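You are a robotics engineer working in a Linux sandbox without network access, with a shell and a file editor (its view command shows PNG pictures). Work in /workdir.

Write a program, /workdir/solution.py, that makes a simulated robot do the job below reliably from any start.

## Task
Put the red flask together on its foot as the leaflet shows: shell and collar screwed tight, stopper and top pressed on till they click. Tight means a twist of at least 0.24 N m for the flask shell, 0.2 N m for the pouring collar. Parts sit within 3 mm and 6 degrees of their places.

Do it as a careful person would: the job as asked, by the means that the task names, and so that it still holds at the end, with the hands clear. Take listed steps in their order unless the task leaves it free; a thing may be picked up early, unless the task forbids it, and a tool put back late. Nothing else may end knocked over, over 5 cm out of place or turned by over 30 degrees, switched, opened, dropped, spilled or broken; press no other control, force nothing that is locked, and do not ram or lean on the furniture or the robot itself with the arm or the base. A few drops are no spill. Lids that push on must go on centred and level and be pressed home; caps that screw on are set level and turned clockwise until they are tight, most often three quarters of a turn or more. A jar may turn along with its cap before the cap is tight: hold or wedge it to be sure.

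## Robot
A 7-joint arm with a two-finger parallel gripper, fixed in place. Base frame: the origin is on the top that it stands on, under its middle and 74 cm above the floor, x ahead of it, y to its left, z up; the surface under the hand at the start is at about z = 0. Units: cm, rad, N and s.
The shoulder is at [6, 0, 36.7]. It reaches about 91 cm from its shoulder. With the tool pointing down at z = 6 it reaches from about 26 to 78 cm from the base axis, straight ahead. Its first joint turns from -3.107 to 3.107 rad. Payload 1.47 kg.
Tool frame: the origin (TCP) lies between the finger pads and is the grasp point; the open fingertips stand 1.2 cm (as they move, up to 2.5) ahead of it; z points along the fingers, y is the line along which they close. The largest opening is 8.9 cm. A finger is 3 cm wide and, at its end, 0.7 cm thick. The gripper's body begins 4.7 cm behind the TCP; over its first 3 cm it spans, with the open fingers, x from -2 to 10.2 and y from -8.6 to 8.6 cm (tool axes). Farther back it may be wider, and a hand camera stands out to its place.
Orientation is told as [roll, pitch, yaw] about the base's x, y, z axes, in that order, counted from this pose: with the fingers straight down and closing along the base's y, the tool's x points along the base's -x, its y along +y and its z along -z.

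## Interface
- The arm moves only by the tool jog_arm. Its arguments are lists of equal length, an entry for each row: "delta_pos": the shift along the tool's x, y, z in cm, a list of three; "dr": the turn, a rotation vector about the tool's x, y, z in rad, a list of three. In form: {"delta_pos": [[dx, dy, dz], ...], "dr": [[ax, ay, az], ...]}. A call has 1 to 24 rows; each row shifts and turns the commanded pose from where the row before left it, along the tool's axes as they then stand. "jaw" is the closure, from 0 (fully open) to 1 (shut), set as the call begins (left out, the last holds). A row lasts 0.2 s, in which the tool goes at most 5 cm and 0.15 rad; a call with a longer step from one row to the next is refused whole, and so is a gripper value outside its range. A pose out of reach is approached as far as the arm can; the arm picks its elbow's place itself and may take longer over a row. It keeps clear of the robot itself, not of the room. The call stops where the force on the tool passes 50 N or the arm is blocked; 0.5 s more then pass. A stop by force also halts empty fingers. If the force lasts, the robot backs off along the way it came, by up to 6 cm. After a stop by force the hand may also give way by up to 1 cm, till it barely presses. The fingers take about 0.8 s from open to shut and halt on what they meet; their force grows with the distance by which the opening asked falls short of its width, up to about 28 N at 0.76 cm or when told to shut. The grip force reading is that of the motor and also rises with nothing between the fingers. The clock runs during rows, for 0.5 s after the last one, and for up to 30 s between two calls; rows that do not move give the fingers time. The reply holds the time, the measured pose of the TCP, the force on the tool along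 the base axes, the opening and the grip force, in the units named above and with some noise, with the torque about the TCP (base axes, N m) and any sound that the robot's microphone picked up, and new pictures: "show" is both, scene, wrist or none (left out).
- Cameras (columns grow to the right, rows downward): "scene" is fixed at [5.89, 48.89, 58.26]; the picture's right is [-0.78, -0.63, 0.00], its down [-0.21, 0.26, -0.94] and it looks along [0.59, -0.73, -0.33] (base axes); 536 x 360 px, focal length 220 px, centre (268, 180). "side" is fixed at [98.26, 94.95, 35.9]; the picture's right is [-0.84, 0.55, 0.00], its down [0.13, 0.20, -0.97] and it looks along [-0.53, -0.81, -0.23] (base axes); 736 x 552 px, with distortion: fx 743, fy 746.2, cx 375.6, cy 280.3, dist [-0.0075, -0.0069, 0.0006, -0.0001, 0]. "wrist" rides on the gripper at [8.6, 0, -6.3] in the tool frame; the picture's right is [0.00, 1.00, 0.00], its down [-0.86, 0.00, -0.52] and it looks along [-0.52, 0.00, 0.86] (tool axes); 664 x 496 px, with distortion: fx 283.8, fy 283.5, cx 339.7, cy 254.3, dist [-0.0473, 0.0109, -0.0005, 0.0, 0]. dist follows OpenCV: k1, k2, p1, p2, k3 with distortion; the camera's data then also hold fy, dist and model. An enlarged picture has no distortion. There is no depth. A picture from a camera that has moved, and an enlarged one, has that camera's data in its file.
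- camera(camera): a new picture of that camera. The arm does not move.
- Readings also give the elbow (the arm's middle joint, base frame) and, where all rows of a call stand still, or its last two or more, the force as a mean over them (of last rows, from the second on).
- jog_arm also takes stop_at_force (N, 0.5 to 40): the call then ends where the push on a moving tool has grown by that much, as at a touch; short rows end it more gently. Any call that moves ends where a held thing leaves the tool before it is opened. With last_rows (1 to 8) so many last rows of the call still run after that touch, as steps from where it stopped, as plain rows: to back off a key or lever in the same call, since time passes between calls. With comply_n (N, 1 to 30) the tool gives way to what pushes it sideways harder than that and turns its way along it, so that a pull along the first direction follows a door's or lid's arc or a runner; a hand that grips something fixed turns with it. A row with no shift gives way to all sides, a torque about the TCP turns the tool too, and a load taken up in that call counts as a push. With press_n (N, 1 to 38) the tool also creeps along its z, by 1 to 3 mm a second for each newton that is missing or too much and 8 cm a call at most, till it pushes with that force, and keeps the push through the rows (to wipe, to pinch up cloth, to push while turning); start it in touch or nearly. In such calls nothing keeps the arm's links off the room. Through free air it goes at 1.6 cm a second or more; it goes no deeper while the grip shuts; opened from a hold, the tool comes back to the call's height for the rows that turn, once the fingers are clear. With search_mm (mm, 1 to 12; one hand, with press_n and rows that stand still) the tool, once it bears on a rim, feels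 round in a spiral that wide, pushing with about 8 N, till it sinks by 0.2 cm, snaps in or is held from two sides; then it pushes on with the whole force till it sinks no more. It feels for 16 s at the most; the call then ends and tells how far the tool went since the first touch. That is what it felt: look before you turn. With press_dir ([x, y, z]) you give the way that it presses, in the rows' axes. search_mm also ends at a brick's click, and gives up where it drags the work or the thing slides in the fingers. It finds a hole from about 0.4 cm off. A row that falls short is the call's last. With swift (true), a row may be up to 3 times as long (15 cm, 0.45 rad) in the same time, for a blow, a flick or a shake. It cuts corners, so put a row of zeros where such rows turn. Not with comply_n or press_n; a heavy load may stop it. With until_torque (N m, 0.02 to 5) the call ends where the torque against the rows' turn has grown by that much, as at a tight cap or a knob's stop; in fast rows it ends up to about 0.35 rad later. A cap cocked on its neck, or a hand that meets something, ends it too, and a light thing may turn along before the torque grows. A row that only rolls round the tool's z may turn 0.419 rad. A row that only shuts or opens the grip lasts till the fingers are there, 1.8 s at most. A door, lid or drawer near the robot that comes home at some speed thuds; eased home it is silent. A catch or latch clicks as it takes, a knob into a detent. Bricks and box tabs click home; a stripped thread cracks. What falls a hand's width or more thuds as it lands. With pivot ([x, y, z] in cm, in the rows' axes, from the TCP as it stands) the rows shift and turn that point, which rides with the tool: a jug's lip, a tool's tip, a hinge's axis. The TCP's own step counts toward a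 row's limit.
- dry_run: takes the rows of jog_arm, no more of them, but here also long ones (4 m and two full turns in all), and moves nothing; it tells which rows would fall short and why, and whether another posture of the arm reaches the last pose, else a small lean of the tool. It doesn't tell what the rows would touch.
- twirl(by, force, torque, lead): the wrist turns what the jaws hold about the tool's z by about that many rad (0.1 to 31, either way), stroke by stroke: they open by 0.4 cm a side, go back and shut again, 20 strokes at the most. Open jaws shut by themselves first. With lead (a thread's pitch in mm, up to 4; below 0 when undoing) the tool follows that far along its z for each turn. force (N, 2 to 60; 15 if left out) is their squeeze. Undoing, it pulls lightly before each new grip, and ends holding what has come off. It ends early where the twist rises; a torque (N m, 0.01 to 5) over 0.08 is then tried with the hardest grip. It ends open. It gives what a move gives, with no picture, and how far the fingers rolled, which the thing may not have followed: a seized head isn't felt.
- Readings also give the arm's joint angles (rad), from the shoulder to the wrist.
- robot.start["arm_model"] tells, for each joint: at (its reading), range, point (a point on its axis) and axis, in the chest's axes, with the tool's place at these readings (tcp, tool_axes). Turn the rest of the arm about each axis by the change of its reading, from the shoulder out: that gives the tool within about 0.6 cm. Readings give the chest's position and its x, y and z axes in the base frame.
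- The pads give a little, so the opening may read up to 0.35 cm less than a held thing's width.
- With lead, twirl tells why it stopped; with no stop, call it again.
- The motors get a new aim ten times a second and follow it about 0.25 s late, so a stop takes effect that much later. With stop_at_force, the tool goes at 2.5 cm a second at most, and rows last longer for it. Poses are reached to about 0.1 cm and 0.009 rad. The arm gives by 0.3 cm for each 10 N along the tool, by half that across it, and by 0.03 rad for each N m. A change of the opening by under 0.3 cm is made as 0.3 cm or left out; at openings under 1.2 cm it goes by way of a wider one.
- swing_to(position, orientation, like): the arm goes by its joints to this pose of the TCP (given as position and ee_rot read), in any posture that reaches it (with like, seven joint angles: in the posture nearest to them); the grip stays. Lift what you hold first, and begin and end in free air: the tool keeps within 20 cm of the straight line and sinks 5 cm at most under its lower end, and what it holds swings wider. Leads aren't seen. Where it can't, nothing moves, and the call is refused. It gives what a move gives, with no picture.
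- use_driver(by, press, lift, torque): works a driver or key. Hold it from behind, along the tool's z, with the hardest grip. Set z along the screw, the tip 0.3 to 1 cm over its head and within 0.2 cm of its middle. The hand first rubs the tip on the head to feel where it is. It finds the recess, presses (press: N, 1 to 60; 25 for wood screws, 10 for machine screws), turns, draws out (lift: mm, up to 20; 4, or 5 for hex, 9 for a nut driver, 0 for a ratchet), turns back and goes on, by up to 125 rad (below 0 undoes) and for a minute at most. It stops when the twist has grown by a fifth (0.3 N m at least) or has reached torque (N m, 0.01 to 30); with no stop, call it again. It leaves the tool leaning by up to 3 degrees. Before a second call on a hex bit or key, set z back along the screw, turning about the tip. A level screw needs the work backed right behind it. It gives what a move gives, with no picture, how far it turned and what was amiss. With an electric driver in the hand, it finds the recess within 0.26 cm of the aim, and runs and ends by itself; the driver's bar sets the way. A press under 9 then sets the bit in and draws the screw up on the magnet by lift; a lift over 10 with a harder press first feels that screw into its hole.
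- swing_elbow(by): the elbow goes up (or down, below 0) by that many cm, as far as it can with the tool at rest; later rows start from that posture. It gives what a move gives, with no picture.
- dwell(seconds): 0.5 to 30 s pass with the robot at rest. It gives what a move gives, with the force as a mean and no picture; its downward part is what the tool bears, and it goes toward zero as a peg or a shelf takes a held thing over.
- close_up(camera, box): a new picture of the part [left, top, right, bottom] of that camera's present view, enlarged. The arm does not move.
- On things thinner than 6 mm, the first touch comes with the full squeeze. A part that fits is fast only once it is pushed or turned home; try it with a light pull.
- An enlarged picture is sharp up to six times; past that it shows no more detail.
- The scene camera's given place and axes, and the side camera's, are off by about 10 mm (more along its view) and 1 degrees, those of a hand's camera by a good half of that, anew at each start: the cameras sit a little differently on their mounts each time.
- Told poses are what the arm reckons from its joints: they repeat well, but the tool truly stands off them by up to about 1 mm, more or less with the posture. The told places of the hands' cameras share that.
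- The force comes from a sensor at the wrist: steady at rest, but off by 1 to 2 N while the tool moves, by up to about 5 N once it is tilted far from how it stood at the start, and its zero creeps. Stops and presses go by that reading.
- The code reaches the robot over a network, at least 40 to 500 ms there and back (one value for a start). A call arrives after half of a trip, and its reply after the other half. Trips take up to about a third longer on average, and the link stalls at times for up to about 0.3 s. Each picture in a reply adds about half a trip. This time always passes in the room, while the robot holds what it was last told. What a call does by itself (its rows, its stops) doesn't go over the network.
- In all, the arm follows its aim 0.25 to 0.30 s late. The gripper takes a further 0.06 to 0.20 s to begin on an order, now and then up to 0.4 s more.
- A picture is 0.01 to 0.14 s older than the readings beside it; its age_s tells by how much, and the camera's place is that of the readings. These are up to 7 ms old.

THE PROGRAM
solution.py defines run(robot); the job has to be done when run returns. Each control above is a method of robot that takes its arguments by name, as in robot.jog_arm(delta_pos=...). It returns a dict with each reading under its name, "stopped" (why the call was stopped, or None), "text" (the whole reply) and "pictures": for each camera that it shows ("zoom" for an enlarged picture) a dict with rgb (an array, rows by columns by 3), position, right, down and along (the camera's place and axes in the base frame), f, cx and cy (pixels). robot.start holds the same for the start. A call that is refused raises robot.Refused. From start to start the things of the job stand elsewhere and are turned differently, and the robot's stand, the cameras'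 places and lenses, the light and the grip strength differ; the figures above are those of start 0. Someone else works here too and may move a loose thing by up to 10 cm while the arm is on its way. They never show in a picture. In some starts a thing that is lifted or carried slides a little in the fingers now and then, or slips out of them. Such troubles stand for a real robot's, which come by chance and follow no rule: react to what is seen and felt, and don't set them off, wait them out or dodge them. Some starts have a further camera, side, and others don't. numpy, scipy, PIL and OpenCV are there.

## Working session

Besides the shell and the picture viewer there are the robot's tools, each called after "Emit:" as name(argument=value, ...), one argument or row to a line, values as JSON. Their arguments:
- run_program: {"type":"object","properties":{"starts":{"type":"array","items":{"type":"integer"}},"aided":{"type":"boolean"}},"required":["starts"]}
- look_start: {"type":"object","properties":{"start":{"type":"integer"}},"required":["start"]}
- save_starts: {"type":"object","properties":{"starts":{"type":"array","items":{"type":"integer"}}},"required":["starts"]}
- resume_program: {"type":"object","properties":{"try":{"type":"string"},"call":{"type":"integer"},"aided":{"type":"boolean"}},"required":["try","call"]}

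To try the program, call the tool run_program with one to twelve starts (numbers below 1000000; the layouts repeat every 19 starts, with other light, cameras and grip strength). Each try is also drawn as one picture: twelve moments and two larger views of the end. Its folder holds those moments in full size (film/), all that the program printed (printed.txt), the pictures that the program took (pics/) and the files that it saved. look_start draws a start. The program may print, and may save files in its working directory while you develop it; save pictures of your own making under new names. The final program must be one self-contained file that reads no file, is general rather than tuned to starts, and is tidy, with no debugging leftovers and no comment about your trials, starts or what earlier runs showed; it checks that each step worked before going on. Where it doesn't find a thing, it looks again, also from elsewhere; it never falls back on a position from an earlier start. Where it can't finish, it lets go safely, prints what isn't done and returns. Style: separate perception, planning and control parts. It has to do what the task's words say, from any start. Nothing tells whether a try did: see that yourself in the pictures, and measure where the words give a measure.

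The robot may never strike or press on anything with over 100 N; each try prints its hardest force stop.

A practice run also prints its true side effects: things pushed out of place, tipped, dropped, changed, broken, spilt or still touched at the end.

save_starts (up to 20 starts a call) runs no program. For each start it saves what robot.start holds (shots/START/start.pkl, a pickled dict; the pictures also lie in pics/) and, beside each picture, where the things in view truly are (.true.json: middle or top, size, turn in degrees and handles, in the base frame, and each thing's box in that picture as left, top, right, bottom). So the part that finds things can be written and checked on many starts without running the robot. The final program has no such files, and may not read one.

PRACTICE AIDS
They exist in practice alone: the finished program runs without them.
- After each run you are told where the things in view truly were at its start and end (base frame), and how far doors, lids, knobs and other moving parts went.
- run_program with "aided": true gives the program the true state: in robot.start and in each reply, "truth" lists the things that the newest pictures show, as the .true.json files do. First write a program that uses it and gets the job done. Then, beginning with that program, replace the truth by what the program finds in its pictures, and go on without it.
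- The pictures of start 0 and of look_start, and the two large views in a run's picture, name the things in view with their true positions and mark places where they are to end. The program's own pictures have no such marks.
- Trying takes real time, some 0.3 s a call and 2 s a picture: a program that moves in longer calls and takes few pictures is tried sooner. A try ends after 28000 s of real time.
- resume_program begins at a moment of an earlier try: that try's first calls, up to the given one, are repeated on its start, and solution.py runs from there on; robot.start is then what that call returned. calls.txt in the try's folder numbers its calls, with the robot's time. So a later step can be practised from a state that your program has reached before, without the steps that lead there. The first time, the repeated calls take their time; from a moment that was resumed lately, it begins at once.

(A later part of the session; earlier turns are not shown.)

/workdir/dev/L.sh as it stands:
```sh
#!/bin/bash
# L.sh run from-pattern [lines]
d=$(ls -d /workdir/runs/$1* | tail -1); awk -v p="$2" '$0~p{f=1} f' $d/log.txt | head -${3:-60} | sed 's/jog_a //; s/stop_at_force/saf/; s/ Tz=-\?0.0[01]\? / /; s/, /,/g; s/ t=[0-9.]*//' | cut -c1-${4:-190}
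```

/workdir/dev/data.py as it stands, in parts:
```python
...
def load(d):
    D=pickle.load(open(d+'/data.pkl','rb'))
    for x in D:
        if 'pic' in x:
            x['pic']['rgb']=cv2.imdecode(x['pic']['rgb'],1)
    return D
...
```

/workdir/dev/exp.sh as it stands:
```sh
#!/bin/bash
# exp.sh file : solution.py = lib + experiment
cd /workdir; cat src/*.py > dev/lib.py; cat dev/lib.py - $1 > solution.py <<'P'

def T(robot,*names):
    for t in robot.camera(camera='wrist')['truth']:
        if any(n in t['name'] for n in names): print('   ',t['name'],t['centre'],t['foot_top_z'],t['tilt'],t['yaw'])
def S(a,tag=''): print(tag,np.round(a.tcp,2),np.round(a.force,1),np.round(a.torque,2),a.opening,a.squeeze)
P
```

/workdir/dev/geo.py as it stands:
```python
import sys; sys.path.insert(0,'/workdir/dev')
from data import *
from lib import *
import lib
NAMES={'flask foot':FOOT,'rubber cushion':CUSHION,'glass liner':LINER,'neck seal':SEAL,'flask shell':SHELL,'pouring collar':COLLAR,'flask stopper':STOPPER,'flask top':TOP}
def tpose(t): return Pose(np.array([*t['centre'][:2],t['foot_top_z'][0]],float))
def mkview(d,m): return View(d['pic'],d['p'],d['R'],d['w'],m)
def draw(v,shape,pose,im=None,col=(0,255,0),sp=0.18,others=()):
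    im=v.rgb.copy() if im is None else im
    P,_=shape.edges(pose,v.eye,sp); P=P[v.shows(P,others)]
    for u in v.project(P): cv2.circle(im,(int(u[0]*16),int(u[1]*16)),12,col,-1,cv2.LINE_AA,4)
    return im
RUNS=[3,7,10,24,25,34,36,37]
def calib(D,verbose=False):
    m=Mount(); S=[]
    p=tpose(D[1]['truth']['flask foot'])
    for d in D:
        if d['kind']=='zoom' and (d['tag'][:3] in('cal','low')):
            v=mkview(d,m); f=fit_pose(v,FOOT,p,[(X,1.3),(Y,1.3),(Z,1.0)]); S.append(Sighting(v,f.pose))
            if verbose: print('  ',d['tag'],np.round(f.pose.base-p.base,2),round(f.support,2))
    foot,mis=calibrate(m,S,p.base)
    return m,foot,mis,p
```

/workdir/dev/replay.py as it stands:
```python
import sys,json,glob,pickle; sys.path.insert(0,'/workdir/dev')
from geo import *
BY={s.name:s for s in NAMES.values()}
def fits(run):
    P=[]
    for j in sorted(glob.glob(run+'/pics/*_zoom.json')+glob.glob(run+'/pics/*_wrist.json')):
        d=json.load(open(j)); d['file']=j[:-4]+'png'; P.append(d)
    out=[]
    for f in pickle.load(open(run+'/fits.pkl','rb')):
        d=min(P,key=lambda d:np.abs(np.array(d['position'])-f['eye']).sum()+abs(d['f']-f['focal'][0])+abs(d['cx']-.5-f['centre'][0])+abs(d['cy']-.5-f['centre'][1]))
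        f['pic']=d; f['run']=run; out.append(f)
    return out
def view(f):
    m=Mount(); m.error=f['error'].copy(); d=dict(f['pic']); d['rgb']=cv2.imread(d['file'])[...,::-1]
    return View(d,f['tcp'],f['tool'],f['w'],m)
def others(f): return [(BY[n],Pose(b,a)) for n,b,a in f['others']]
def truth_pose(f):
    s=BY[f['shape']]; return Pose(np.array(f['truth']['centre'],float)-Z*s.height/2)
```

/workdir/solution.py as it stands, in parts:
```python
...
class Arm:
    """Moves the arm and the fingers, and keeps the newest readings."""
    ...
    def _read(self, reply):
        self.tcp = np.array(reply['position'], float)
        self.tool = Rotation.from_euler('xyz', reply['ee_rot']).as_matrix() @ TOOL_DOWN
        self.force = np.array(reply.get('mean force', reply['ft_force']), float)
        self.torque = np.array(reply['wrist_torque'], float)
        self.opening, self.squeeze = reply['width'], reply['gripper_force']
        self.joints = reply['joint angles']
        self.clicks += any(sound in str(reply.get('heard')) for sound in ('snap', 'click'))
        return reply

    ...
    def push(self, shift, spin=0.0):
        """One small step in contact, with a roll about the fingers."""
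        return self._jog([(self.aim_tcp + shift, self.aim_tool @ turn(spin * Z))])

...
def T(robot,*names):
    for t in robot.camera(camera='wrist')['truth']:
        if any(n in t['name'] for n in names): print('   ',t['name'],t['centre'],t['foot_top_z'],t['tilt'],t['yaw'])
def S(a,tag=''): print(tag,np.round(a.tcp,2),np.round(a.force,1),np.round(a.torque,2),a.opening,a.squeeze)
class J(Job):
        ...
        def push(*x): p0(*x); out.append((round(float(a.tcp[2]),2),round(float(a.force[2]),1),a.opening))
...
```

```bash
cd /workdir && dev/L.sh 025_start42 "== install cushion" 120 170
```

```text
== install cushion (call 34)
== pick cushion (call 34)
35 jaw=0.26 n=1 p=[52.48,8.22,10.37] e=[0.001,0.0,-0.785] F=[0.2,-0.1,0.1] w=6.59 g=0.0 j7=-2.147
36 n=12 p=[57.4,21.66,8.62] e=[0.001,-0.002,-0.785] F=[0.0,0.3,0.6] w=6.59 g=0.2 j7=-1.876
   FIT@37 cushion 0.73 base [57.47,21.64,2.39] axis [0.0,0.0,1.0] moved [-0.1,0.08,-0.04] err [-0.03,-0.06,-0.01] tilt 0
38 n=1 p=[57.44,21.71,8.63] e=[0.001,-0.002,-0.785] F=[-0.3,0.2,0.4] w=6.59 g=0.1 j7=-1.876
39 saf=4 n=6 p=[57.48,21.62,5.72] e=[0.001,-0.002,-0.785] F=[-0.1,-0.1,0.4] w=6.59 g=0.1 j7=-1.869
   FIT@40 cushion 0.69 base [57.48,21.62,2.38] axis [0.0,0.0,1.0] moved [-0.02,-0.01,0.01] err [-0.02,-0.08,-0.02] tilt 0
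41 jaw=0.52 n=1 p=[57.47,21.64,5.76] e=[0.001,-0.002,-0.785] F=[0.0,0.1,1.0] w=4.37 g=1.7 j7=-1.869
42 n=7 p=[57.46,21.65,7.53] e=[0.001,0.0,-0.785] F=[0.1,-0.2,-0.2] w=4.37 g=1.3 j7=-1.871
   FIT@43 cushion 0.71 base [57.42,21.61,4.2] axis [0.002,-0.001,1.0] moved [0.01,-0.05,-0.04] err [0.02,-0.09,-0.0] tilt 0
== set_on cushion (call 43)
44 n=11 p=[52.52,8.17,9.28] e=[0.001,0.0,-0.785] F=[-0.1,-0.1,-0.3] w=4.37 g=1.3 j7=-2.121
   FIT@45 cushion 0.75 base [52.47,8.22,5.94] axis [0.004,-0.002,1.0] moved [0.07,0.05,0.01] err [-0.03,-0.09,0.04] tilt 0
46 n=1 p=[52.62,8.14,8.4] e=[0.001,0.0,-0.785] F=[0.0,0.0,0.1] w=4.37 g=1.3 j7=-2.117
47 n=1 p=[52.52,8.16,8.37] e=[0.001,0.0,-0.785] F=[-0.2,-0.1,0.1] w=4.37 g=1.2 j7=-2.117
48 saf=3 n=10 p=[52.45,8.17,6.97] e=[0.0,0.0,-0.785] F=[-0.4,0.0,1.3] w=4.37 g=2.1 j7=-2.108 TOUCH
49 jaw=0.41 n=1 p=[52.44,8.17,6.96] e=[0.0,0.0,-0.785] F=[-0.2,0.2,0.4] w=5.23 g=0.0 j7=-2.108
50 n=2 p=[52.55,8.19,8.52] e=[0.001,-0.002,-0.785] F=[-0.1,-0.1,0.2] w=5.23 g=0.1 j7=-2.114
   FIT@51 cushion 0.74 base [52.49,8.18,2.92] axis [0.002,0.001,1.0] moved [-0.09,0.05,-0.01] err [-0.01,-0.02,0.02] tilt 0
== fasten cushion (call 51)
52 jaw=1.0 n=1 p=[52.53,8.18,8.5] e=[0.0,0.0,-0.785] F=[-0.2,0.0,-0.1] w=0.0 g=21.1 j7=-2.114
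53 n=1 p=[52.53,8.18,8.49] e=[0.0,0.0,-0.785] F=[-0.1,0.0,0.1] w=0.0 g=19.9 j7=-2.114
54 saf=2 n=14 p=[52.51,8.18,5.84] e=[0.0,0.0,-0.785] F=[-0.1,0.0,0.8] w=0.0 g=21.9 j7=-2.1 TOUCH
55 n=3 p=[52.46,8.2,8.3] e=[0.0,0.0,-0.785] F=[-0.2,0.2,-0.1] w=0.0 g=20.9 j7=-2.105
56 jaw=0.33 n=1 p=[52.48,8.21,8.27] e=[0.0,0.0,-0.785] F=[-0.1,0.3,0.0] w=5.97 g=0.1 j7=-2.105
== is_home cushion (call 56)
57 n=1 p=[52.48,8.22,8.47] e=[0.0,0.0,-0.785] F=[-0.2,0.2,0.0] w=5.97 g=0.1 j7=-2.107
   FIT@58 cushion 0.72 base [52.52,8.18,2.91] axis [0.001,0.001,1.0] moved [-0.02,0.02,-0.0] err [0.02,-0.02,0.01] tilt 0
   HOME True
== install liner (call 58)
== pick liner (call 58)
59 jaw=0.15 n=1 p=[52.51,8.22,8.47] e=[0.0,0.0,-0.785] F=[-0.1,0.2,0.1] w=7.57 g=0.1 j7=-2.107
60 n=14 p=[48.02,-4.95,20.58] e=[-0.004,-0.004,-1.96] F=[-0.3,0.0,0.2] w=7.57 g=0.1 j7=-1.297
   FIT@61 liner 0.62 base [47.9,-4.86,2.43] axis [0.0,0.0,1.0] moved [0.04,-0.09,-0.01] err [-0.0,-0.06,-0.02] tilt 0
62 n=1 p=[47.95,-4.82,20.62] e=[-0.002,-0.004,-1.958] F=[-0.2,0.0,0.1] w=7.57 g=0.1 j7=-1.295
63 saf=4 n=17 p=[47.96,-4.83,12.41] e=[-0.004,-0.004,-1.958] F=[-0.2,0.0,0.1] w=7.57 g=0.0 j7=-1.297
   FIT@64 liner 0.62 base [47.87,-4.86,2.43] axis [0.0,0.0,1.0] moved [-0.02,-0.03,0.0] err [-0.03,-0.06,-0.02] tilt 0
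65 n=1 p=[47.88,-4.93,12.43] e=[-0.002,-0.004,-1.958] F=[-0.2,0.1,0.2] w=7.57 g=0.1 j7=-1.299
66 jaw=0.44 n=1 p=[47.85,-4.88,12.44] e=[-0.002,-0.004,-1.958] F=[0.0,0.2,0.5] w=5.34 g=18.3 j7=-1.299
67 n=7 p=[47.78,-4.87,14.22] e=[-0.002,-0.004,-1.958] F=[0.0,0.2,-1.0] w=5.34 g=19.2 j7=-1.297
   FIT@68 liner 0.63 base [47.82,-4.83,4.22] axis [-0.002,0.004,1.0] moved [0.03,0.01,-0.02] err [0.0,0.0,0.07] tilt 0
== set_on liner (call 68)
69 n=13 p=[52.62,8.19,15.98] e=[-0.004,-0.004,-0.789] F=[-0.3,-0.1,-1.0] w=5.34 g=18.6 j7=-2.094
   FIT@70 liner 0.62 base [52.5,8.22,5.99] axis [-0.0,-0.001,1.0] moved [0.05,-0.06,-0.0] err [0.0,0.01,0.04] tilt 0
71 n=1 p=[52.65,8.18,15.1] e=[-0.004,-0.004,-0.782] F=[-0.2,0.1,-0.7] w=5.34 g=18.7 j7=-2.094
72 saf=3 n=9 p=[52.65,8.2,13.44] e=[-0.004,-0.004,-0.782] F=[0.1,0.2,0.8] w=5.34 g=18.8 j7=-2.08 TOUCH
73 jaw=0.23 n=1 p=[52.65,8.2,13.43] e=[-0.004,-0.004,-0.782] F=[0.0,0.4,0.4] w=6.86 g=0.1 j7=-2.08
74 n=5 p=[52.64,8.19,20.95] e=[-0.004,-0.004,-0.782] F=[-0.1,0.3,0.1] w=6.86 g=0.0 j7=-2.133
   FIT@75 liner 0.59 base [52.52,8.22,3.4] axis [0.001,0.001,1.0] moved [0.01,-0.01,0.04] err [-0.07,-0.07,0.05] tilt 0
== fasten liner (call 75)
== is_home liner (call 75)
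76 n=1 p=[52.56,8.3,20.88] e=[-0.004,-0.004,-0.782] F=[0.0,0.4,0.0] w=6.86 g=0.0 j7=-2.131
   FIT@77 liner 0.60 base [52.52,8.22,3.39] axis [0.001,0.001,1.0] moved [-0.0,-0.0,0.02] err [-0.07,-0.07,0.04] tilt 0
   HOME True
== install seal (call 77)
== pick seal (call 77)
78 jaw=0.27 n=1 p=[52.57,8.26,20.87] e=[-0.004,-0.004,-0.782] F=[0.0,0.2,0.2] w=6.47 g=0.1 j7=-2.131
79 n=11 p=[64.03,27.67,8.49] e=[-0.006,-0.004,-0.782] F=[0.1,-0.1,-0.1] w=6.47 g=0.0 j7=-1.759
   FIT@80 seal 0.74 base [64.17,27.67,3.42] axis [0.0,0.0,1.0] moved [-0.15,0.11,-0.02] err [-0.03,-0.03,0.02] tilt 0
81 n=1 p=[64.17,27.61,8.5] e=[-0.004,-0.004,-0.782] F=[-0.2,0.0,0.1] w=6.47 g=0.1 j7=-1.763
82 saf=4 n=7 p=[64.16,27.65,5.11] e=[-0.004,-0.004,-0.782] F=[0.0,-0.1,0.3] w=6.47 g=0.1 j7=-1.754
   FIT@83 seal 0.75 base [64.18,27.66,3.44] axis [0.0,0.0,1.0] moved [-0.01,0.01,-0.02] err [-0.02,-0.04,0.04] tilt 0
84 dwell seconds=0.5 p=[64.15,27.64,5.13] e=[-0.004,-0.004,-0.782] F=[0.0,0.0,0.1] w=6.47 g=0.1 j7=-1.754
85 jaw=0.5 n=1 p=[64.15,27.65,5.13] e=[-0.004,-0.004,-0.782] F=[0.1,-0.2,0.3] w=4.41 g=0.1 j7=-1.754
86 dwell seconds=0.5 p=[64.15,27.65,5.13] e=[-0.004,-0.004,-0.782] F=[0.1,-0.2,0.3] w=4.41 g=0.4 j7=-1.754
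87 n=7 p=[64.18,27.65,6.97] e=[-0.004,-0.004,-0.782] F=[-0.1,0.1,-0.1] w=4.41 g=0.7 j7=-1.758
   FIT@88 seal 0.72 base [64.12,27.66,5.26] axis [0.006,-0.004,1.0] moved [0.07,-0.07,0.02] err [-0.08,-0.05,0.06] tilt 0
== set_on seal (call 88)
89 n=22 p=[52.55,8.17,20.11] e=[-0.002,-0.014,-0.784] F=[0.1,-0.1,0.2] w=4.41 g=0.8 j7=-2.105
   FIT@90 seal 0.73 base [52.54,8.18,18.41] axis [-0.004,0.004,1.0] moved [-0.01,0.04,-0.01] err [-0.06,-0.02,0.01] tilt 1
91 n=1 p=[52.51,8.15,19.13] e=[-0.002,-0.014,-0.784] F=[-0.2,0.3,0.4] w=4.41 g=1.0 j7=-2.098
92 n=1 p=[52.59,8.2,19.17] e=[-0.002,-0.014,-0.784] F=[-0.2,0.2,0.2] w=4.41 g=0.7 j7=-2.096
93 saf=2 n=4 p=[52.61,8.22,18.39] e=[-0.002,-0.014,-0.784] F=[0.1,0.1,0.9] w=4.49 g=2.1 j7=-2.091 TOUCH
94 jaw=0.39 n=1 p=[52.6,8.23,18.39] e=[0.0,-0.005,-0.784] F=[-0.1,-0.1,0.4] w=5.34 g=0.0 j7=-2.101
95 n=2 p=[52.62,8.23,21.13] e=[0.0,-0.005,-0.784] F=[0.0,0.1,-0.3] w=5.34 g=0.1 j7=-2.122
   FIT@96 seal 0.74 base [52.57,8.2,16.7] axis [0.012,-0.034,0.999] moved [-0.0,-0.04,-0.02] err [-0.03,-0.01,0.0] tilt 2
== fasten seal (call 96)
97 jaw=0.57 n=1 p=[52.63,8.21,21.08] e=[0.002,0.003,-0.784] F=[-0.1,-0.1,-0.1] w=3.74 g=0.1 j7=-2.133
98 n=1 p=[52.52,8.19,21.08] e=[0.002,0.004,-0.782] F=[-0.3,-0.1,0.0] w=3.74 g=0.1 j7=-2.135
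99 dwell seconds=0.5 p=[52.51,8.18,21.07] e=[0.002,0.003,-0.784] F=[-0.3,-0.1,-0.1] w=3.74 g=0.0 j7=-2.135
100 saf=2 n=15 p=[52.62,8.2,19.58] e=[0.002,0.003,-0.784] F=[-0.1,0.1,0.3] w=3.74 g=0.1 j7=-2.122 TOUCH
101 n=1 p=[52.52,8.25,19.55] e=[0.004,0.002,-0.782] F=[-0.2,0.2,2.0] w=3.74 g=0.7 j7=-2.122
102 n=1 p=[52.6,8.25,19.52] e=[0.004,0.002,-0.782] F=[-0.5,0.1,5.8] w=3.74 g=0.3 j7=-2.121
103 n=1 p=[52.53,8.22,19.28] e=[0.004,0.0,-0.782] F=[0.0,-0.1,5.6] w=3.74 g=0.4 j7=-2.121
104 n=1 p=[52.6,8.2,19.16] e=[0.004,0.002,-0.782] F=[-0.3,-0.1,5.9] w=3.74 g=0.0 j7=-2.119
105 n=1 p=[52.61,8.26,18.91] e=[0.004,0.0,-0.782] F=[-0.3,-0.2,5.9] w=3.74 g=0.7 j7=-2.115
106 n=1 p=[52.48,8.24,18.72] e=[0.004,0.0,-0.782] F=[0.1,0.1,5.9] w=3.74 g=0.1 j7=-2.115
107 n=1 p=[52.6,8.22,18.58] e=[0.004,0.0,-0.782] F=[-0.8,-0.1,7.4] w=3.74 g=0.5 j7=-2.114
108 n=1 p=[52.57,8.21,18.56] e=[0.005,-0.002,-0.782] F=[-0.5,-0.1,9.5] Tz=0.02 w=3.78 g=0.4 j7=-2.114
109 n=1 p=[52.59,8.23,18.54] e=[0.007,-0.004,-0.784] F=[-1.0,-0.6,13.2] w=3.82 g=1.8 j7=-2.11
110 n=1 p=[52.65,8.24,18.53] e=[0.007,-0.004,-0.784] F=[-1.4,-0.6,16.2] w=3.86 g=2.7 j7=-2.108
111 n=1 p=[52.65,8.24,18.53] e=[0.01,-0.007,-0.782] F=[-1.3,-0.4,19.1] w=3.94 g=3.5 j7=-2.11
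112 n=1 p=[52.68,8.28,18.51] e=[0.01,-0.009,-0.784] F=[-2.1,-1.1,22.5] w=3.98 g=4.6 j7=-2.107
113 n=1 p=[52.65,8.26,18.5] e=[0.014,-0.01,-0.784] F=[-1.2,-0.6,23.6] w=3.98 g=5.6 j7=-2.108
114 n=1 p=[52.62,8.27,18.49] e=[0.018,-0.014,-0.783] F=[-0.9,-0.6,26.5] w=3.98 g=6.9 j7=-2.105
115 n=5 p=[52.56,8.24,18.62] e=[0.003,0.0,-0.782] F=[0.3,0.2,1.6] w=3.71 g=0.6 j7=-2.114 stopped in row 5: the held thing left the tool; the commanded pose is now the mea
116 n=1 p=[52.56,8.24,18.63] e=[0.002,0.0,-0.782] F=[0.0,0.0,0.7] w=3.71 g=0.2 j7=-2.112
117 n=3 p=[52.5,8.23,20.08] e=[0.002,0.0,-0.784] F=[-0.2,0.2,-0.3] w=3.71 g=0.0 j7=-2.122
== is_home seal (call 117)
118 n=1 p=[52.58,8.17,21.13] e=[0.002,0.0,-0.784] F=[0.1,0.0,0.1] w=3.71 g=0.1 j7=-2.131
   FIT@119 seal 0.78 base [52.7,8.23,15.65] axis [0.002,0.002,1.0] moved [-0.08,0.12,-0.04] err [-0.1,0.03,0.05] tilt 0
   HOME True
== install shell (call 119)
== pick shell (call 119)
120 jaw=0.29 n=1 p=[52.57,8.19,21.1] e=[0.002,0.0,-0.784] F=[0.2,0.0,0.0] w=6.32 g=0.0 j7=-2.131
121 n=9 p=[40.19,-12.56,21.93] e=[0.002,0.002,-0.784] F=[0.0,-0.1,0.2] w=6.32 g=0.1 j7=-2.717
   FIT@122 shell 0.69 base [40.08,-12.59,2.48] axis [0.0,0.0,1.0] moved [0.11,-0.15,0.12] err [-0.12,0.01,0.08] tilt 0
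123 n=1 p=[40.04,-12.54,21.91] e=[0.002,0.002,-0.784] F=[0.0,0.1,0.3] w=6.32 g=0.2 j7=-2.717
124 saf=4 n=8 p=[40.08,-12.6,18.22] e=[0.002,0.002,-0.782] F=[0.0,-0.1,0.2] Tz=0.02 w=6.32 g=0.2 j7=-2.717
   FIT@125 shell 0.68 base [40.08,-12.58,2.47] axis [0.0,0.0,1.0] moved [0.0,0.01,0.01] err [-0.12,0.02,0.07] tilt 0
126 jaw=1.0 n=1 p=[40.09,-12.59,18.25] e=[0.0,0.002,-0.782] F=[0.2,0.0,0.4] w=4.29 g=28.1 j7=-2.716
127 n=7 p=[40.01,-12.57,20.0] e=[0.002,0.0,-0.782] F=[0.0,-0.1,-0.9] w=4.29 g=27.8 j7=-2.717
   FIT@128 shell 0.69 base [39.97,-12.56,4.22] axis [0.002,-0.002,1.0] moved [0.06,-0.05,-0.0] err [-0.12,0.02,0.02] tilt 0
== set_on shell (call 128)
129 n=23 p=[52.44,8.31,34.17] e=[0.0,0.0,-0.782] F=[0.0,-0.2,-0.7] w=4.29 g=28.0 j7=-2.183
   FIT@130 shell 0.71 base [52.37,8.27,18.38] axis [0.002,-0.002,1.0] moved [-0.01,-0.02,0.0] err [-0.12,-0.05,-0.02] tilt 0
131 n=1 p=[52.47,8.27,33.3] e=[0.002,0.0,-0.782] F=[-0.1,0.0,-0.5] w=4.29 g=27.3 j7=-2.182
132 saf=3 n=24 p=[52.46,8.25,21.48] e=[0.0,0.0,-0.782] F=[-0.1,0.0,-0.4] Tz=0.02 w=4.29 g=27.5 j7=-2.14
133 saf=3 n=6 p=[52.48,8.29,20.15] e=[0.0,-0.002,-0.784] F=[0.6,-0.1,0.8] w=4.29 g=27.3 j7=-2.129 TOUCH
```

```bash
cd /workdir && for d in runs/025_* runs/024_*; do echo -n "$d: "; awk '/== set_on/{p=$3; n=0} /== fasten|!!/{if(p!="")printf "%s=%d ",p,n; p=""} /stop_at_force/ && /TOUCH/{n++} END{print ""}' $d/log.txt; done; dev/L.sh 025_start42 "== fasten shell" 36 200; cat dev/ev.py
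```

```text
runs/025_start38: cushion=1 liner=1 seal=0 
runs/025_start39: cushion=1 liner=1 seal=1 shell=1 collar=1 stopper=1 top=1 
runs/025_start40: cushion=1 liner=1 seal=0 shell=1 collar=2 stopper=1 top=1 
runs/025_start41: cushion=1 liner=1 seal=0 shell=1 collar=1 stopper=1 top=1 
runs/025_start42: cushion=1 liner=1 seal=1 shell=1 collar=1 stopper=1 top=1 
runs/025_start43: cushion=1 liner=2 seal=0 
runs/025_start44: cushion=1 liner=1 seal=0 shell=1 collar=1 stopper=1 top=1 
runs/025_start45: cushion=1 liner=1 seal=1 shell=1 collar=2 stopper=1 top=1 
runs/025_start46: 
runs/025_start47: cushion=1 liner=1 seal=1 shell=1 collar=1 stopper=1 top=1 
runs/025_start48: cushion=1 
runs/025_start49: cushion=1 liner=0 
runs/024_start3: cushion=1 liner=1 seal=1 shell=1 collar=1 stopper=1 top=1 
== fasten shell (call 136)
137 jaw=0.34 n=1 p=[52.47,8.34,22.92] e=[0.0,0.0,-0.782] F=[0.1,-0.3,0.2] w=5.81 g=0.0 j7=-2.145
138 n=2 p=[52.53,8.3,22.93] e=[0.0,0.0,-0.33] F=[-0.1,0.0,0.1] w=5.81 g=0.0 j7=-2.592
139 n=1 p=[52.43,8.23,22.92] e=[0.0,0.0,-0.33] F=[-0.1,0.1,-0.1] w=5.81 g=0.2 j7=-2.595
140 saf=3.0 n=6 p=[52.45,8.22,20.19] e=[0.0,0.0,-0.33] F=[0.0,-0.1,0.2] Tz=0.02 w=5.81 g=0.1 j7=-2.578
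141 jaw=1.0 n=1 p=[52.45,8.24,20.22] e=[-0.002,-0.002,-0.33] F=[0.1,0.1,0.4] Tz=0.02 w=4.29 g=27.6 j7=-2.574
142 press_n=4 until_torque=0.15 n=18 p=[52.48,8.23,19.97] e=[-0.003,-0.004,0.754] F=[0.3,-0.4,2.8] Tz=0.04 w=4.29 g=27.8 j7=2.522
143 twirl by=20 force=25 torque=0.36 lead=3 p=[52.52,8.28,19.43] e=[-0.001,0.004,-2.529] F=[0.1,-0.2,0.2] Tz=0.02 w=6.4 g=0.1 j7=-0.414 fingers rolled: 13.736 strokes: 7 stopped: the twist at the wris
144 n=1 p=[52.42,8.2,19.43] e=[-0.001,0.004,-2.529] F=[0.2,-0.3,0.4] w=6.4 g=0.1 j7=-0.415
145 dwell seconds=0.5 p=[52.43,8.21,19.44] e=[-0.001,0.004,-2.529] F=[0.2,-0.3,0.5] w=6.4 g=0.1 j7=-0.415
146 jaw=1.0 n=1 p=[52.45,8.19,19.42] e=[-0.005,-0.004,-2.531] F=[-0.1,-0.7,0.3] w=4.17 g=27.5 j7=-0.414
147 n=1 p=[52.44,8.19,19.42] e=[-0.005,-0.003,-2.547] F=[-0.4,-0.6,0.6] Tz=0.02 w=4.17 g=27.5 j7=-0.398
148 n=1 p=[52.44,8.19,19.43] e=[-0.007,-0.004,-2.569] F=[0.0,0.0,0.4] Tz=0.04 w=4.17 g=27.4 j7=-0.377
149 n=1 p=[52.43,8.2,19.43] e=[-0.004,-0.005,-2.586] F=[-0.8,0.1,0.8] Tz=0.06 w=4.17 g=27.4 j7=-0.356
150 n=1 p=[52.44,8.19,19.42] e=[-0.005,-0.004,-2.596] F=[-0.5,-0.6,0.6] Tz=0.05 w=4.17 g=27.6 j7=-0.351
151 n=1 p=[52.43,8.19,19.43] e=[-0.005,-0.004,-2.596] F=[-0.3,-0.6,0.5] Tz=0.03 w=4.17 g=27.3 j7=-0.349
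152 n=1 p=[52.44,8.2,19.42] e=[-0.004,-0.003,-2.609] F=[0.2,-1.0,0.5] Tz=0.46 w=4.17 g=27.9 j7=-0.335
153 jaw=0.35 n=1 p=[52.44,8.2,19.42] e=[-0.004,-0.004,-2.618] F=[0.0,-0.1,0.5] w=5.81 g=0.0 j7=-0.326
154 n=2 p=[52.47,8.17,22.39] e=[-0.004,-0.004,-2.62] F=[-0.1,-0.2,0.3] w=5.81 g=0.1 j7=-0.335
155 n=5 p=[52.46,8.16,22.43] e=[-0.002,0.005,-0.77] F=[-0.1,-0.4,0.5] w=5.81 g=0.1 j7=-2.164
== is_home shell (call 155)
156 n=1 p=[52.39,8.3,23.01] e=[-0.002,0.006,-0.775] F=[-0.4,-0.1,0.0] Tz=0.02 w=5.81 g=0.0 j7=-2.159
   FIT@157 shell 0.73 base [52.43,8.27,3.48] axis [0.003,-0.001,1.0] moved [-0.04,0.01,-0.07] err [-0.05,-0.04,0.08] tilt 0
   HOME True
== install collar (call 157)
== pick collar (call 157)
158 jaw=0.2 n=1 p=[52.38,8.34,23.03] e=[-0.002,0.006,-0.775] F=[-0.4,0.1,0.1] Tz=0.02 w=7.1 g=0.0 j7=-2.159
159 n=8 p=[38.98,3.87,9.58] e=[-0.003,0.005,-0.782] F=[0.0,-0.3,0.3] Tz=0.03 w=7.1 g=0.1 j7=-2.187
   FIT@160 collar 0.73 base [39.08,3.98,2.41] axis [0.0,0.0,1.0] moved [0.06,0.1,0.0] err [-0.02,-0.02,0.01] tilt 0
161 n=1 p=[39.07,3.91,9.56] e=[-0.002,0.005,-0.782] F=[-0.1,-0.4,0.5] Tz=0.02 w=7.1 g=0.1 j7=-2.185
162 n=1 p=[39.07,4.07,9.54] e=[-0.003,-0.004,-0.791] F=[-0.4,-0.3,0.2] Tz=0.02 w=7.1 g=0.2 j7=-2.147
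163 saf=4 n=9 p=[39.08,4.03,5.4] e=[-0.003,-0.004,-0.791] F=[-0.2,-0.3,0.5] Tz=0.02 w=7.1 g=0.0 j7=-2.051
   FIT@164 collar 0.73 base [39.05,3.99,2.41] axis [0.0,0.0,1.0] moved [0.03,-0.01,-0.0] err [-0.05,-0.01,0.01] tilt 0
165 jaw=1.0 n=1 p=[39.08,4.03,5.4] e=[-0.003,-0.004,-0.791] F=[-0.3,-0.2,0.9] Tz=0.03 w=5.07 g=27.3 j7=-2.051
166 n=7 p=[39.05,4.0,7.22] e=[-0.003,-0.004,-0.791] F=[0.0,-0.2,0.1] Tz=0.02 w=5.07 g=27.7 j7=-2.084
   FIT@167 collar 0.68 base [39.08,3.97,4.22] axis [0.002,0.001,1.0] moved [-0.03,0.05,0.01] err [-0.02,-0.03,0.02] tilt 0
# ev.py runglob : refit every recorded fit, compare to truth
import sys; sys.path.insert(0,'/workdir/dev')
from replay import *
import time,collections
from multiprocessing import Pool
def one(run):
    F=[f for f in fits(run) if f['truth'] and f['shape']!='foot']
    E=np.array([Pose(*f['pose']).at(BY[f['shape']].height/2)-f['truth']['centre'] for f in F]); out=[]
    cal=[f['error'] for f in F][-1]
    good=np.array([(f['error']==cal).all() and f['support']>.55 for f in F]); off=np.median(E[good],0) if good.any() else np.zeros(3)
    for f in F:
        s=BY[f['shape']]; v=view(f); g=Pose(*f['guess'])
        held=len(f['tilts'])==2 and abs(f['tilts'][0][0][0])<.999 and abs(f['tilts'][0][0][1])<.999 or (len(f['tilts'])==2 and f['tilts'][1][1]==.02)
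        m=s.squeezed(v.tool[:,1],f['w']) if held and s in(CUSHION,SEAL) else s
        t=time.process_time(); r=lib.fit_pose(v,m,g,f['slides'],f['tilts'],others(f)); t=time.process_time()-t
        e=r.pose.at(s.height/2)-f['truth']['centre']-off
        there=np.linalg.norm((g.at(s.height/2)-f['truth']['centre'])[:2])<max(x[1] for x in f['slides'])+.3
        kind='far' if f['slides'][0][1]>2 else 'held' if held else 'flask' if f['tilts'] else 'pick'
        out.append((run[-2:],f['n'],s.name,kind,there,r.support,e,np.degrees(r.pose.tilt)-f['truth']['tilt'],t,f['support']))
    return out
if __name__=='__main__':
    R=sum(Pool(2).map(one,sorted(sum([glob.glob('/workdir/runs/'+a) for a in sys.argv[1:]],[]))),[])
    G=collections.defaultdict(list)
    for r in R:
        if r[4]: G[r[2],r[3]].append(r)
    for n in BY:
        line=''
        for k in('far','pick','held','flask'):
            g=G.get((n,k))
            if g: S=np.array([r[5] for r in g]); e=np.array([np.linalg.norm(r[6]) for r in g]); line+=f' | {k} {S.min():.2f}/{np.median(S):.2f} e{np.median(e):.2f}/{e.max():.2f}'
        if line: print(f'{n:8s}',line)
    print('absent',np.round(sorted([r[5] for r in R if not r[4]])[::-1][:12],2),'time',round(np.mean([r[8] for r in R]),3),round(max(r[8] for r in R),2))
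    for r in R:
        if r[4] and r[3]!='far' and (np.linalg.norm(r[6])>.24 or abs(r[7])>1.6): print(*r[:4],round(r[5],2),np.round(r[6],2),round(r[7],1))
```

```bash
cd /workdir && dev/L.sh 025_start42 "== fasten stopper" 24 150; tail -12 runs/016_start14/printed.txt | cut -c1-200; python3 -c "
import pickle,glob,json
f=sorted(glob.glob('shots/*/pics/*scene*.true.json'))[0]
for t in json.load(open(f)): print({k:v for k,v in t.items() if k not in('box',)})
" | cut -c1-220
```

```text
== fasten stopper (call 214)
215 jaw=0.89 n=1 p=[52.6,8.23,24.8] e=[-0.004,-0.002,-0.786] F=[-0.4,-0.5,-0.1] Tz=0.04 w=0.94 g=0.1 j7=-2.159
216 n=1 p=[52.52,8.19,24.8] e=[-0.004,-0.002,-0.786] F=[-0.1,-0.6,0.1] Tz=0.03 w=0.94 g=0.1 j7=-2.161
217 dwell seconds=0.5 p=[52.52,8.19,24.81] e=[-0.004,-0.002,-0.786] F=[-0.3,-0.8,-0.1] Tz=0.04 w=0.94 g=0.1 j7=-2.159
218 saf=2 n=21 p=[52.56,8.17,23.49] e=[-0.002,-0.002,-0.786] F=[-0.1,-0.3,0.6] Tz=0.03 w=0.94 g=0.2 j7=-2.155 TOUCH
219 n=1 p=[52.56,8.2,23.48] e=[-0.002,-0.003,-0.786] F=[-0.3,-1.0,3.5] Tz=0.03 w=0.94 g=0.1 j7=-2.154
220 n=1 p=[52.58,8.25,23.48] e=[0.0,-0.005,-0.786] F=[-0.5,-1.0,6.3] Tz=0.05 w=0.94 g=0.1 j7=-2.154
221 n=1 p=[52.58,8.25,23.47] e=[0.002,-0.005,-0.786] F=[-0.8,-0.9,9.5] Tz=0.04 w=0.94 g=0.0 j7=-2.154
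222 n=1 p=[52.61,8.24,23.46] e=[0.004,-0.007,-0.785] F=[-1.7,-1.2,13.0] Tz=0.05 w=0.94 g=0.1 j7=-2.154
223 n=1 p=[52.65,8.2,23.42] e=[0.006,-0.007,-0.785] F=[-2.2,-0.6,16.1] Tz=0.04 w=0.94 g=0.1 j7=-2.155
224 n=1 p=[52.54,8.19,23.33] e=[0.009,-0.005,-0.785] F=[-0.8,-0.8,17.2] Tz=0.05 w=0.94 g=0.1 j7=-2.161 heard: snap
225 n=3 p=[52.52,8.16,23.36] e=[0.0,0.002,-0.785] F=[0.1,-0.5,0.9] Tz=0.03 w=0.94 g=0.0 j7=-2.161
226 n=3 p=[52.53,8.18,24.93] e=[0.0,0.002,-0.785] F=[-0.7,-0.6,0.3] Tz=0.04 w=0.94 g=0.2 j7=-2.166
227 jaw=0.21 n=1 p=[52.53,8.18,24.9] e=[0.0,0.002,-0.785] F=[-0.6,-0.7,0.2] Tz=0.04 w=7.06 g=0.0 j7=-2.164
== is_home stopper (call 227)
228 n=1 p=[52.52,8.18,24.78] e=[0.0,0.002,-0.785] F=[-0.3,-0.5,0.3] Tz=0.03 w=7.06 g=0.1 j7=-2.164
   FIT@229 stopper 0.68 base [52.47,8.26,17.33] axis [0.001,-0.004,1.0] moved [0.02,-0.01,-0.02] err [-0.03,-0.05,0.03] tilt 0
   HOME True
== install top (call 229)
== pick top (call 229)
230 jaw=0.11 n=1 p=[52.52,8.18,24.79] e=[0.0,0.002,-0.785] F=[-0.4,-0.5,0.2] Tz=0.03 w=7.92 g=0.1 j7=-2.164
231 n=10 p=[67.38,17.43,11.58] e=[0.0,0.002,-0.785] F=[-0.4,-0.4,0.1] Tz=0.04 w=7.92 g=0.0 j7=-1.983
   FIT@232 top 0.77 base [67.35,17.38,2.38] axis [0.0,0.0,1.0] moved [-0.12,-0.02,-0.01] err [-0.05,-0.12,-0.02] tilt 0
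233 n=1 p=[67.39,17.37,11.61] e=[0.0,0.002,-0.785] F=[-0.3,-0.4,0.2] Tz=0.04 w=7.92 g=0.1 j7=-1.984
[108] twirl: t=216.3 p=[48.98, 11.8, 19.07] e=[-0.005, 0.004, -2.543] F=[-0.4, -0.6, 0.7] T=[0.07, -0.06, 0.01] w=6.4 g=0.1 j7=-0.316 ['mean force: [-0.34, -0.56, 0.6]', 'fingers rolled: 13.736', 'str
[128] collar down: t=242.5 p=[49.06, 11.84, 21.15] e=[0.0, 0.0, -0.791] F=[-0.2, -0.7, 0.0] T=[0.1, -0.04, 0.02] w=5.08 g=27.4 j7=-2.068 ["stopped in row 11: the force on the tool changed by as much a
[131] twirl: t=317.8 p=[49.0, 11.79, 19.74] e=[0.016, 0.004, 2.005] F=[0.0, -0.5, 0.3] T=[0.06, -0.02, 0.01] w=6.48 g=0.0 j7=1.417 ['mean force: [0.05, -0.48, 0.33]', 'fingers rolled: 15.097', 'stroke
[151] stopper down: t=346.7 p=[48.99, 11.8, 22.02] e=[-0.003, 0.002, -0.791] F=[-0.2, -0.5, 0.8] T=[0.09, 0.0, 0.02] w=3.4 g=27.8 j7=-2.084 ["stopped in row 15: the force on the tool changed by as muc
   PRESS [(23.5, 3.4), (23.48, 8.1), (23.43, 11.4), (23.36, 14.0), 'snap'] lat [-1.  -0.9]
   MOVED flask top seen at h 3.499999999999999 [63.9 21.   4.8] [63.2 27.1  4.8] 0 366.0
[179] EVENT: t=383.8 p=[55.92, 19.24, 28.13] e=[-0.005, -0.002, -0.791] F=[-0.1, -0.8, 0.1] T=[0.11, -0.02, 0.02] w=0.0 g=16.9 j7=-1.974 ['heard: thud', 'stopped in row 6: the held thing left the tool
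   TRUE flask top [58.0, 21.7, 4.8] 0 -100.0 [2.4, 7.2]
[201] top down: t=413.8 p=[49.03, 11.83, 21.11] e=[-0.003, 0.002, -0.784] F=[-0.4, -0.7, 1.2] T=[0.12, -0.03, 0.02] w=5.88 g=27.1 j7=-2.086 ["stopped in row 24: the force on the tool changed by as muc
   PRESS [(24.49, 2.9), (24.46, 6.2), (24.44, 11.2), (24.42, 14.2), (24.31, 15.6), 'snap'] lat [-2.8 -0.4]
   TRUE flask top [49.1, 11.8, 19.5] 0 -103.0 [17.1, 21.9]
   TRUE flask shell [49.1, 11.8, 10.8] 0 -134.0 [3.4, 18.2]Traceback (most recent call last):
  File "<string>", line 4, in <module>
    for t in json.load(open(f)): print({k:v for k,v in t.items() if k not in('box',)})
                                                       ^^^^^^^
AttributeError: 'str' object has no attribute 'items'
```

```bash
cd /workdir && cat > /tmp/e1.py <<'P'
def run(robot):
    a=Arm(robot); S(a,'start')
    for k in range(40):
        r=a.push(0*Z,0.015); 
        print(k,round(a.joints[6],3),a.torque[2],a.opening,a.tcp[2],r)
        rr=robot.dwell(seconds=0.5); print('    ',rr['wrist_torque'][2],rr.get('heard'))
        if 'crack' in str(rr.get('heard')): break
        if k>14: break
    T(robot,'shell','foot')
P
dev/exp.sh /tmp/e1.py; sed -i 's/        self.clicks += any(sound/        if reply.get("heard"): print("HEARD",reply["heard"])\n        self.clicks += any(sound/' solution.py
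```

```text
(no output)
```

Emit:
resume_program(
  try="025_start42",
  call=152,
  aided=true,
)

```text
start 42: the program ran to its end; ended at 361 s after 33 calls; force stops 0; side effects: fk shell is still touched; picture: runs/028_start42/film.png
truly, at the start (base frame, cm): rubber cushion middle [57.5, 21.7, 3.3], turned -135.0 degrees; glass liner middle [47.9, -4.8, 9.3], turned -135.0 degrees; neck seal middle [64.2, 27.7, 3.7], turned -135.0 degrees; flask shell middle [40.2, -12.6, 9.8], turned -135.0 degrees; pouring collar middle [39.1, 4.0, 3.7], turned -135.0 degrees; flask stopper middle [32.7, -2.3, 4.2], turned -135.0 degrees; flask top middle [67.4, 17.5, 4.8], turned -135.0 degrees; flask foot middle [52.5, 8.3, 3.5], turned -135.0 degrees; flask board middle [52.5, 8.3, 1.8], turned -135.0 degrees
truly, at the end (base frame, cm): rubber cushion middle [52.5, 8.3, 3.8], turned -137.0 degrees; glass liner middle [52.6, 8.3, 10.3], turned -69.0 degrees; neck seal middle [52.6, 8.3, 15.9], turned -138.0 degrees; flask shell middle [52.5, 8.3, 10.8], turned -137.0 degrees; pouring collar middle [39.1, 4.0, 3.7], turned -135.0 degrees; flask stopper middle [32.7, -2.3, 4.2], turned -135.0 degrees; flask top middle [67.4, 17.5, 4.8], turned -135.0 degrees; flask foot middle [52.5, 8.3, 3.5], turned -137.0 degrees; flask board middle [52.5, 8.3, 1.8], turned -135.0 degrees; flask leaflet middle [91.5, 10.0, 13.3], turned -137.0 degrees
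start [52.44  8.21 19.43] [ 0.2 -1.   0.5] [ 0.03 -0.01  0.46] 4.17 27.4
0 -0.323 0.47 4.17 19.43 None
     0.46 None
1 -0.311 0.44 4.17 19.43 None
     0.44 None
2 -0.298 0.46 4.17 19.43 None
     0.46 None
3 -0.288 0.73 4.17 19.43 None
     0.7 None
4 -0.274 0.84 4.17 19.43 None
     0.83 None
5 -0.264 0.94 4.17 19.43 None
     0.94 None
6 -0.239 0.81 4.21 19.43 None
     0.79 None
7 -0.229 0.82 4.21 19.42 None
     0.8 None
8 -0.211 0.81 4.21 19.42 None
     0.79 None
9 -0.201 0.78 4.25 19.42 None
     0.77 None
10 -0.18 0.71 4.25 19.39 None
     0.69 None
11 -0.166 0.71 4.25 19.39 None
     0.7 None
12 -0.148 0.66 4.25 19.39 None
     0.66 None
13 -0.133 0.66 4.29 19.38 None
     0.65 None
14 -0.117 0.62 4.29 19.38 None
     0.62 None
15 -0.105 0.62 4.29 19.38 None
     0.61 None
    flask shell [52.5, 8.3, 10.8] [3.4, 18.2] 0 -137.0
    flask foot [52.5, 8.3, 3.5] [2.4, 4.6] 0 -137.0
```

```bash
cd /workdir && cp -r src dev/src_ctx3 && OMP_NUM_THREADS=1 timeout 500 python3 dev/ev.py '025*' 2>&1 | head -30; cat dev/replay.py dev/sub.py
```

```text
cushion   | far 0.65/0.72 e0.13/0.29 | pick 0.58/0.65 e0.05/0.11 | held 0.60/0.66 e0.05/0.12 | flask 0.66/0.68 e0.06/0.11
liner     | far 0.49/0.61 e0.13/0.30 | pick 0.53/0.57 e0.10/0.19 | held 0.56/0.60 e0.06/0.13 | flask 0.55/0.59 e0.06/0.09
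seal      | far 0.51/0.68 e0.12/0.44 | pick 0.63/0.68 e0.05/0.09 | held 0.60/0.65 e0.08/0.14 | flask 0.30/0.72 e0.05/0.25
shell     | far 0.54/0.63 e0.28/0.53 | pick 0.64/0.70 e0.10/0.12 | held 0.66/0.70 e0.09/0.12 | flask 0.69/0.71 e0.10/0.14
collar    | far 0.62/0.67 e0.11/0.31 | pick 0.63/0.67 e0.05/0.10 | held 0.59/0.64 e0.06/0.09 | flask 0.62/0.66 e0.05/0.07
stopper   | far 0.50/0.64 e0.15/0.51 | pick 0.58/0.62 e0.05/0.10 | held 0.54/0.57 e0.05/0.10 | flask 0.58/0.61 e0.05/0.08
top       | far 0.67/0.73 e0.13/0.27 | pick 0.62/0.71 e0.05/0.10 | held 0.61/0.69 e0.05/0.08 | flask 0.65/0.70 e0.07/0.14
absent [0.25 0.25 0.24 0.22 0.22 0.22 0.21 0.19 0.17 0.17 0.17 0.16] time 0.244 0.56
38 100 seal flask 0.36 [-0.08  0.02  0.1 ] -2.1
43 117 seal flask 0.3 [-0.11  0.21  0.03] -8.0
import sys,json,glob,pickle; sys.path.insert(0,'/workdir/dev')
from geo import *
BY={s.name:s for s in NAMES.values()}
def fits(run):
    P=[]
    for j in sorted(glob.glob(run+'/pics/*_zoom.json')+glob.glob(run+'/pics/*_wrist.json')):
        d=json.load(open(j)); d['file']=j[:-4]+'png'; P.append(d)
    out=[]
    for f in pickle.load(open(run+'/fits.pkl','rb')):
        d=min(P,key=lambda d:np.abs(np.array(d['position'])-f['eye']).sum()+abs(d['f']-f['focal'][0])+abs(d['cx']-.5-f['centre'][0])+abs(d['cy']-.5-f['centre'][1]))
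        f['pic']=d; f['run']=run; out.append(f)
    return out
def view(f):
    m=Mount(); m.error=f['error'].copy(); d=dict(f['pic']); d['rgb']=cv2.imread(d['file'])[...,::-1]
    return View(d,f['tcp'],f['tool'],f['w'],m)
def others(f): return [(BY[n],Pose(b,a)) for n,b,a in f['others']]
def truth_pose(f):
    s=BY[f['shape']]; return Pose(np.array(f['truth']['centre'],float)-Z*s.height/2)
def sub(f,a,b):
    f='/workdir/src/'+f if '/' not in f else f
    s=open(f).read(); assert s.count(a)==1,(f,a,s.count(a)); open(f,'w').write(s.replace(a,b))
```

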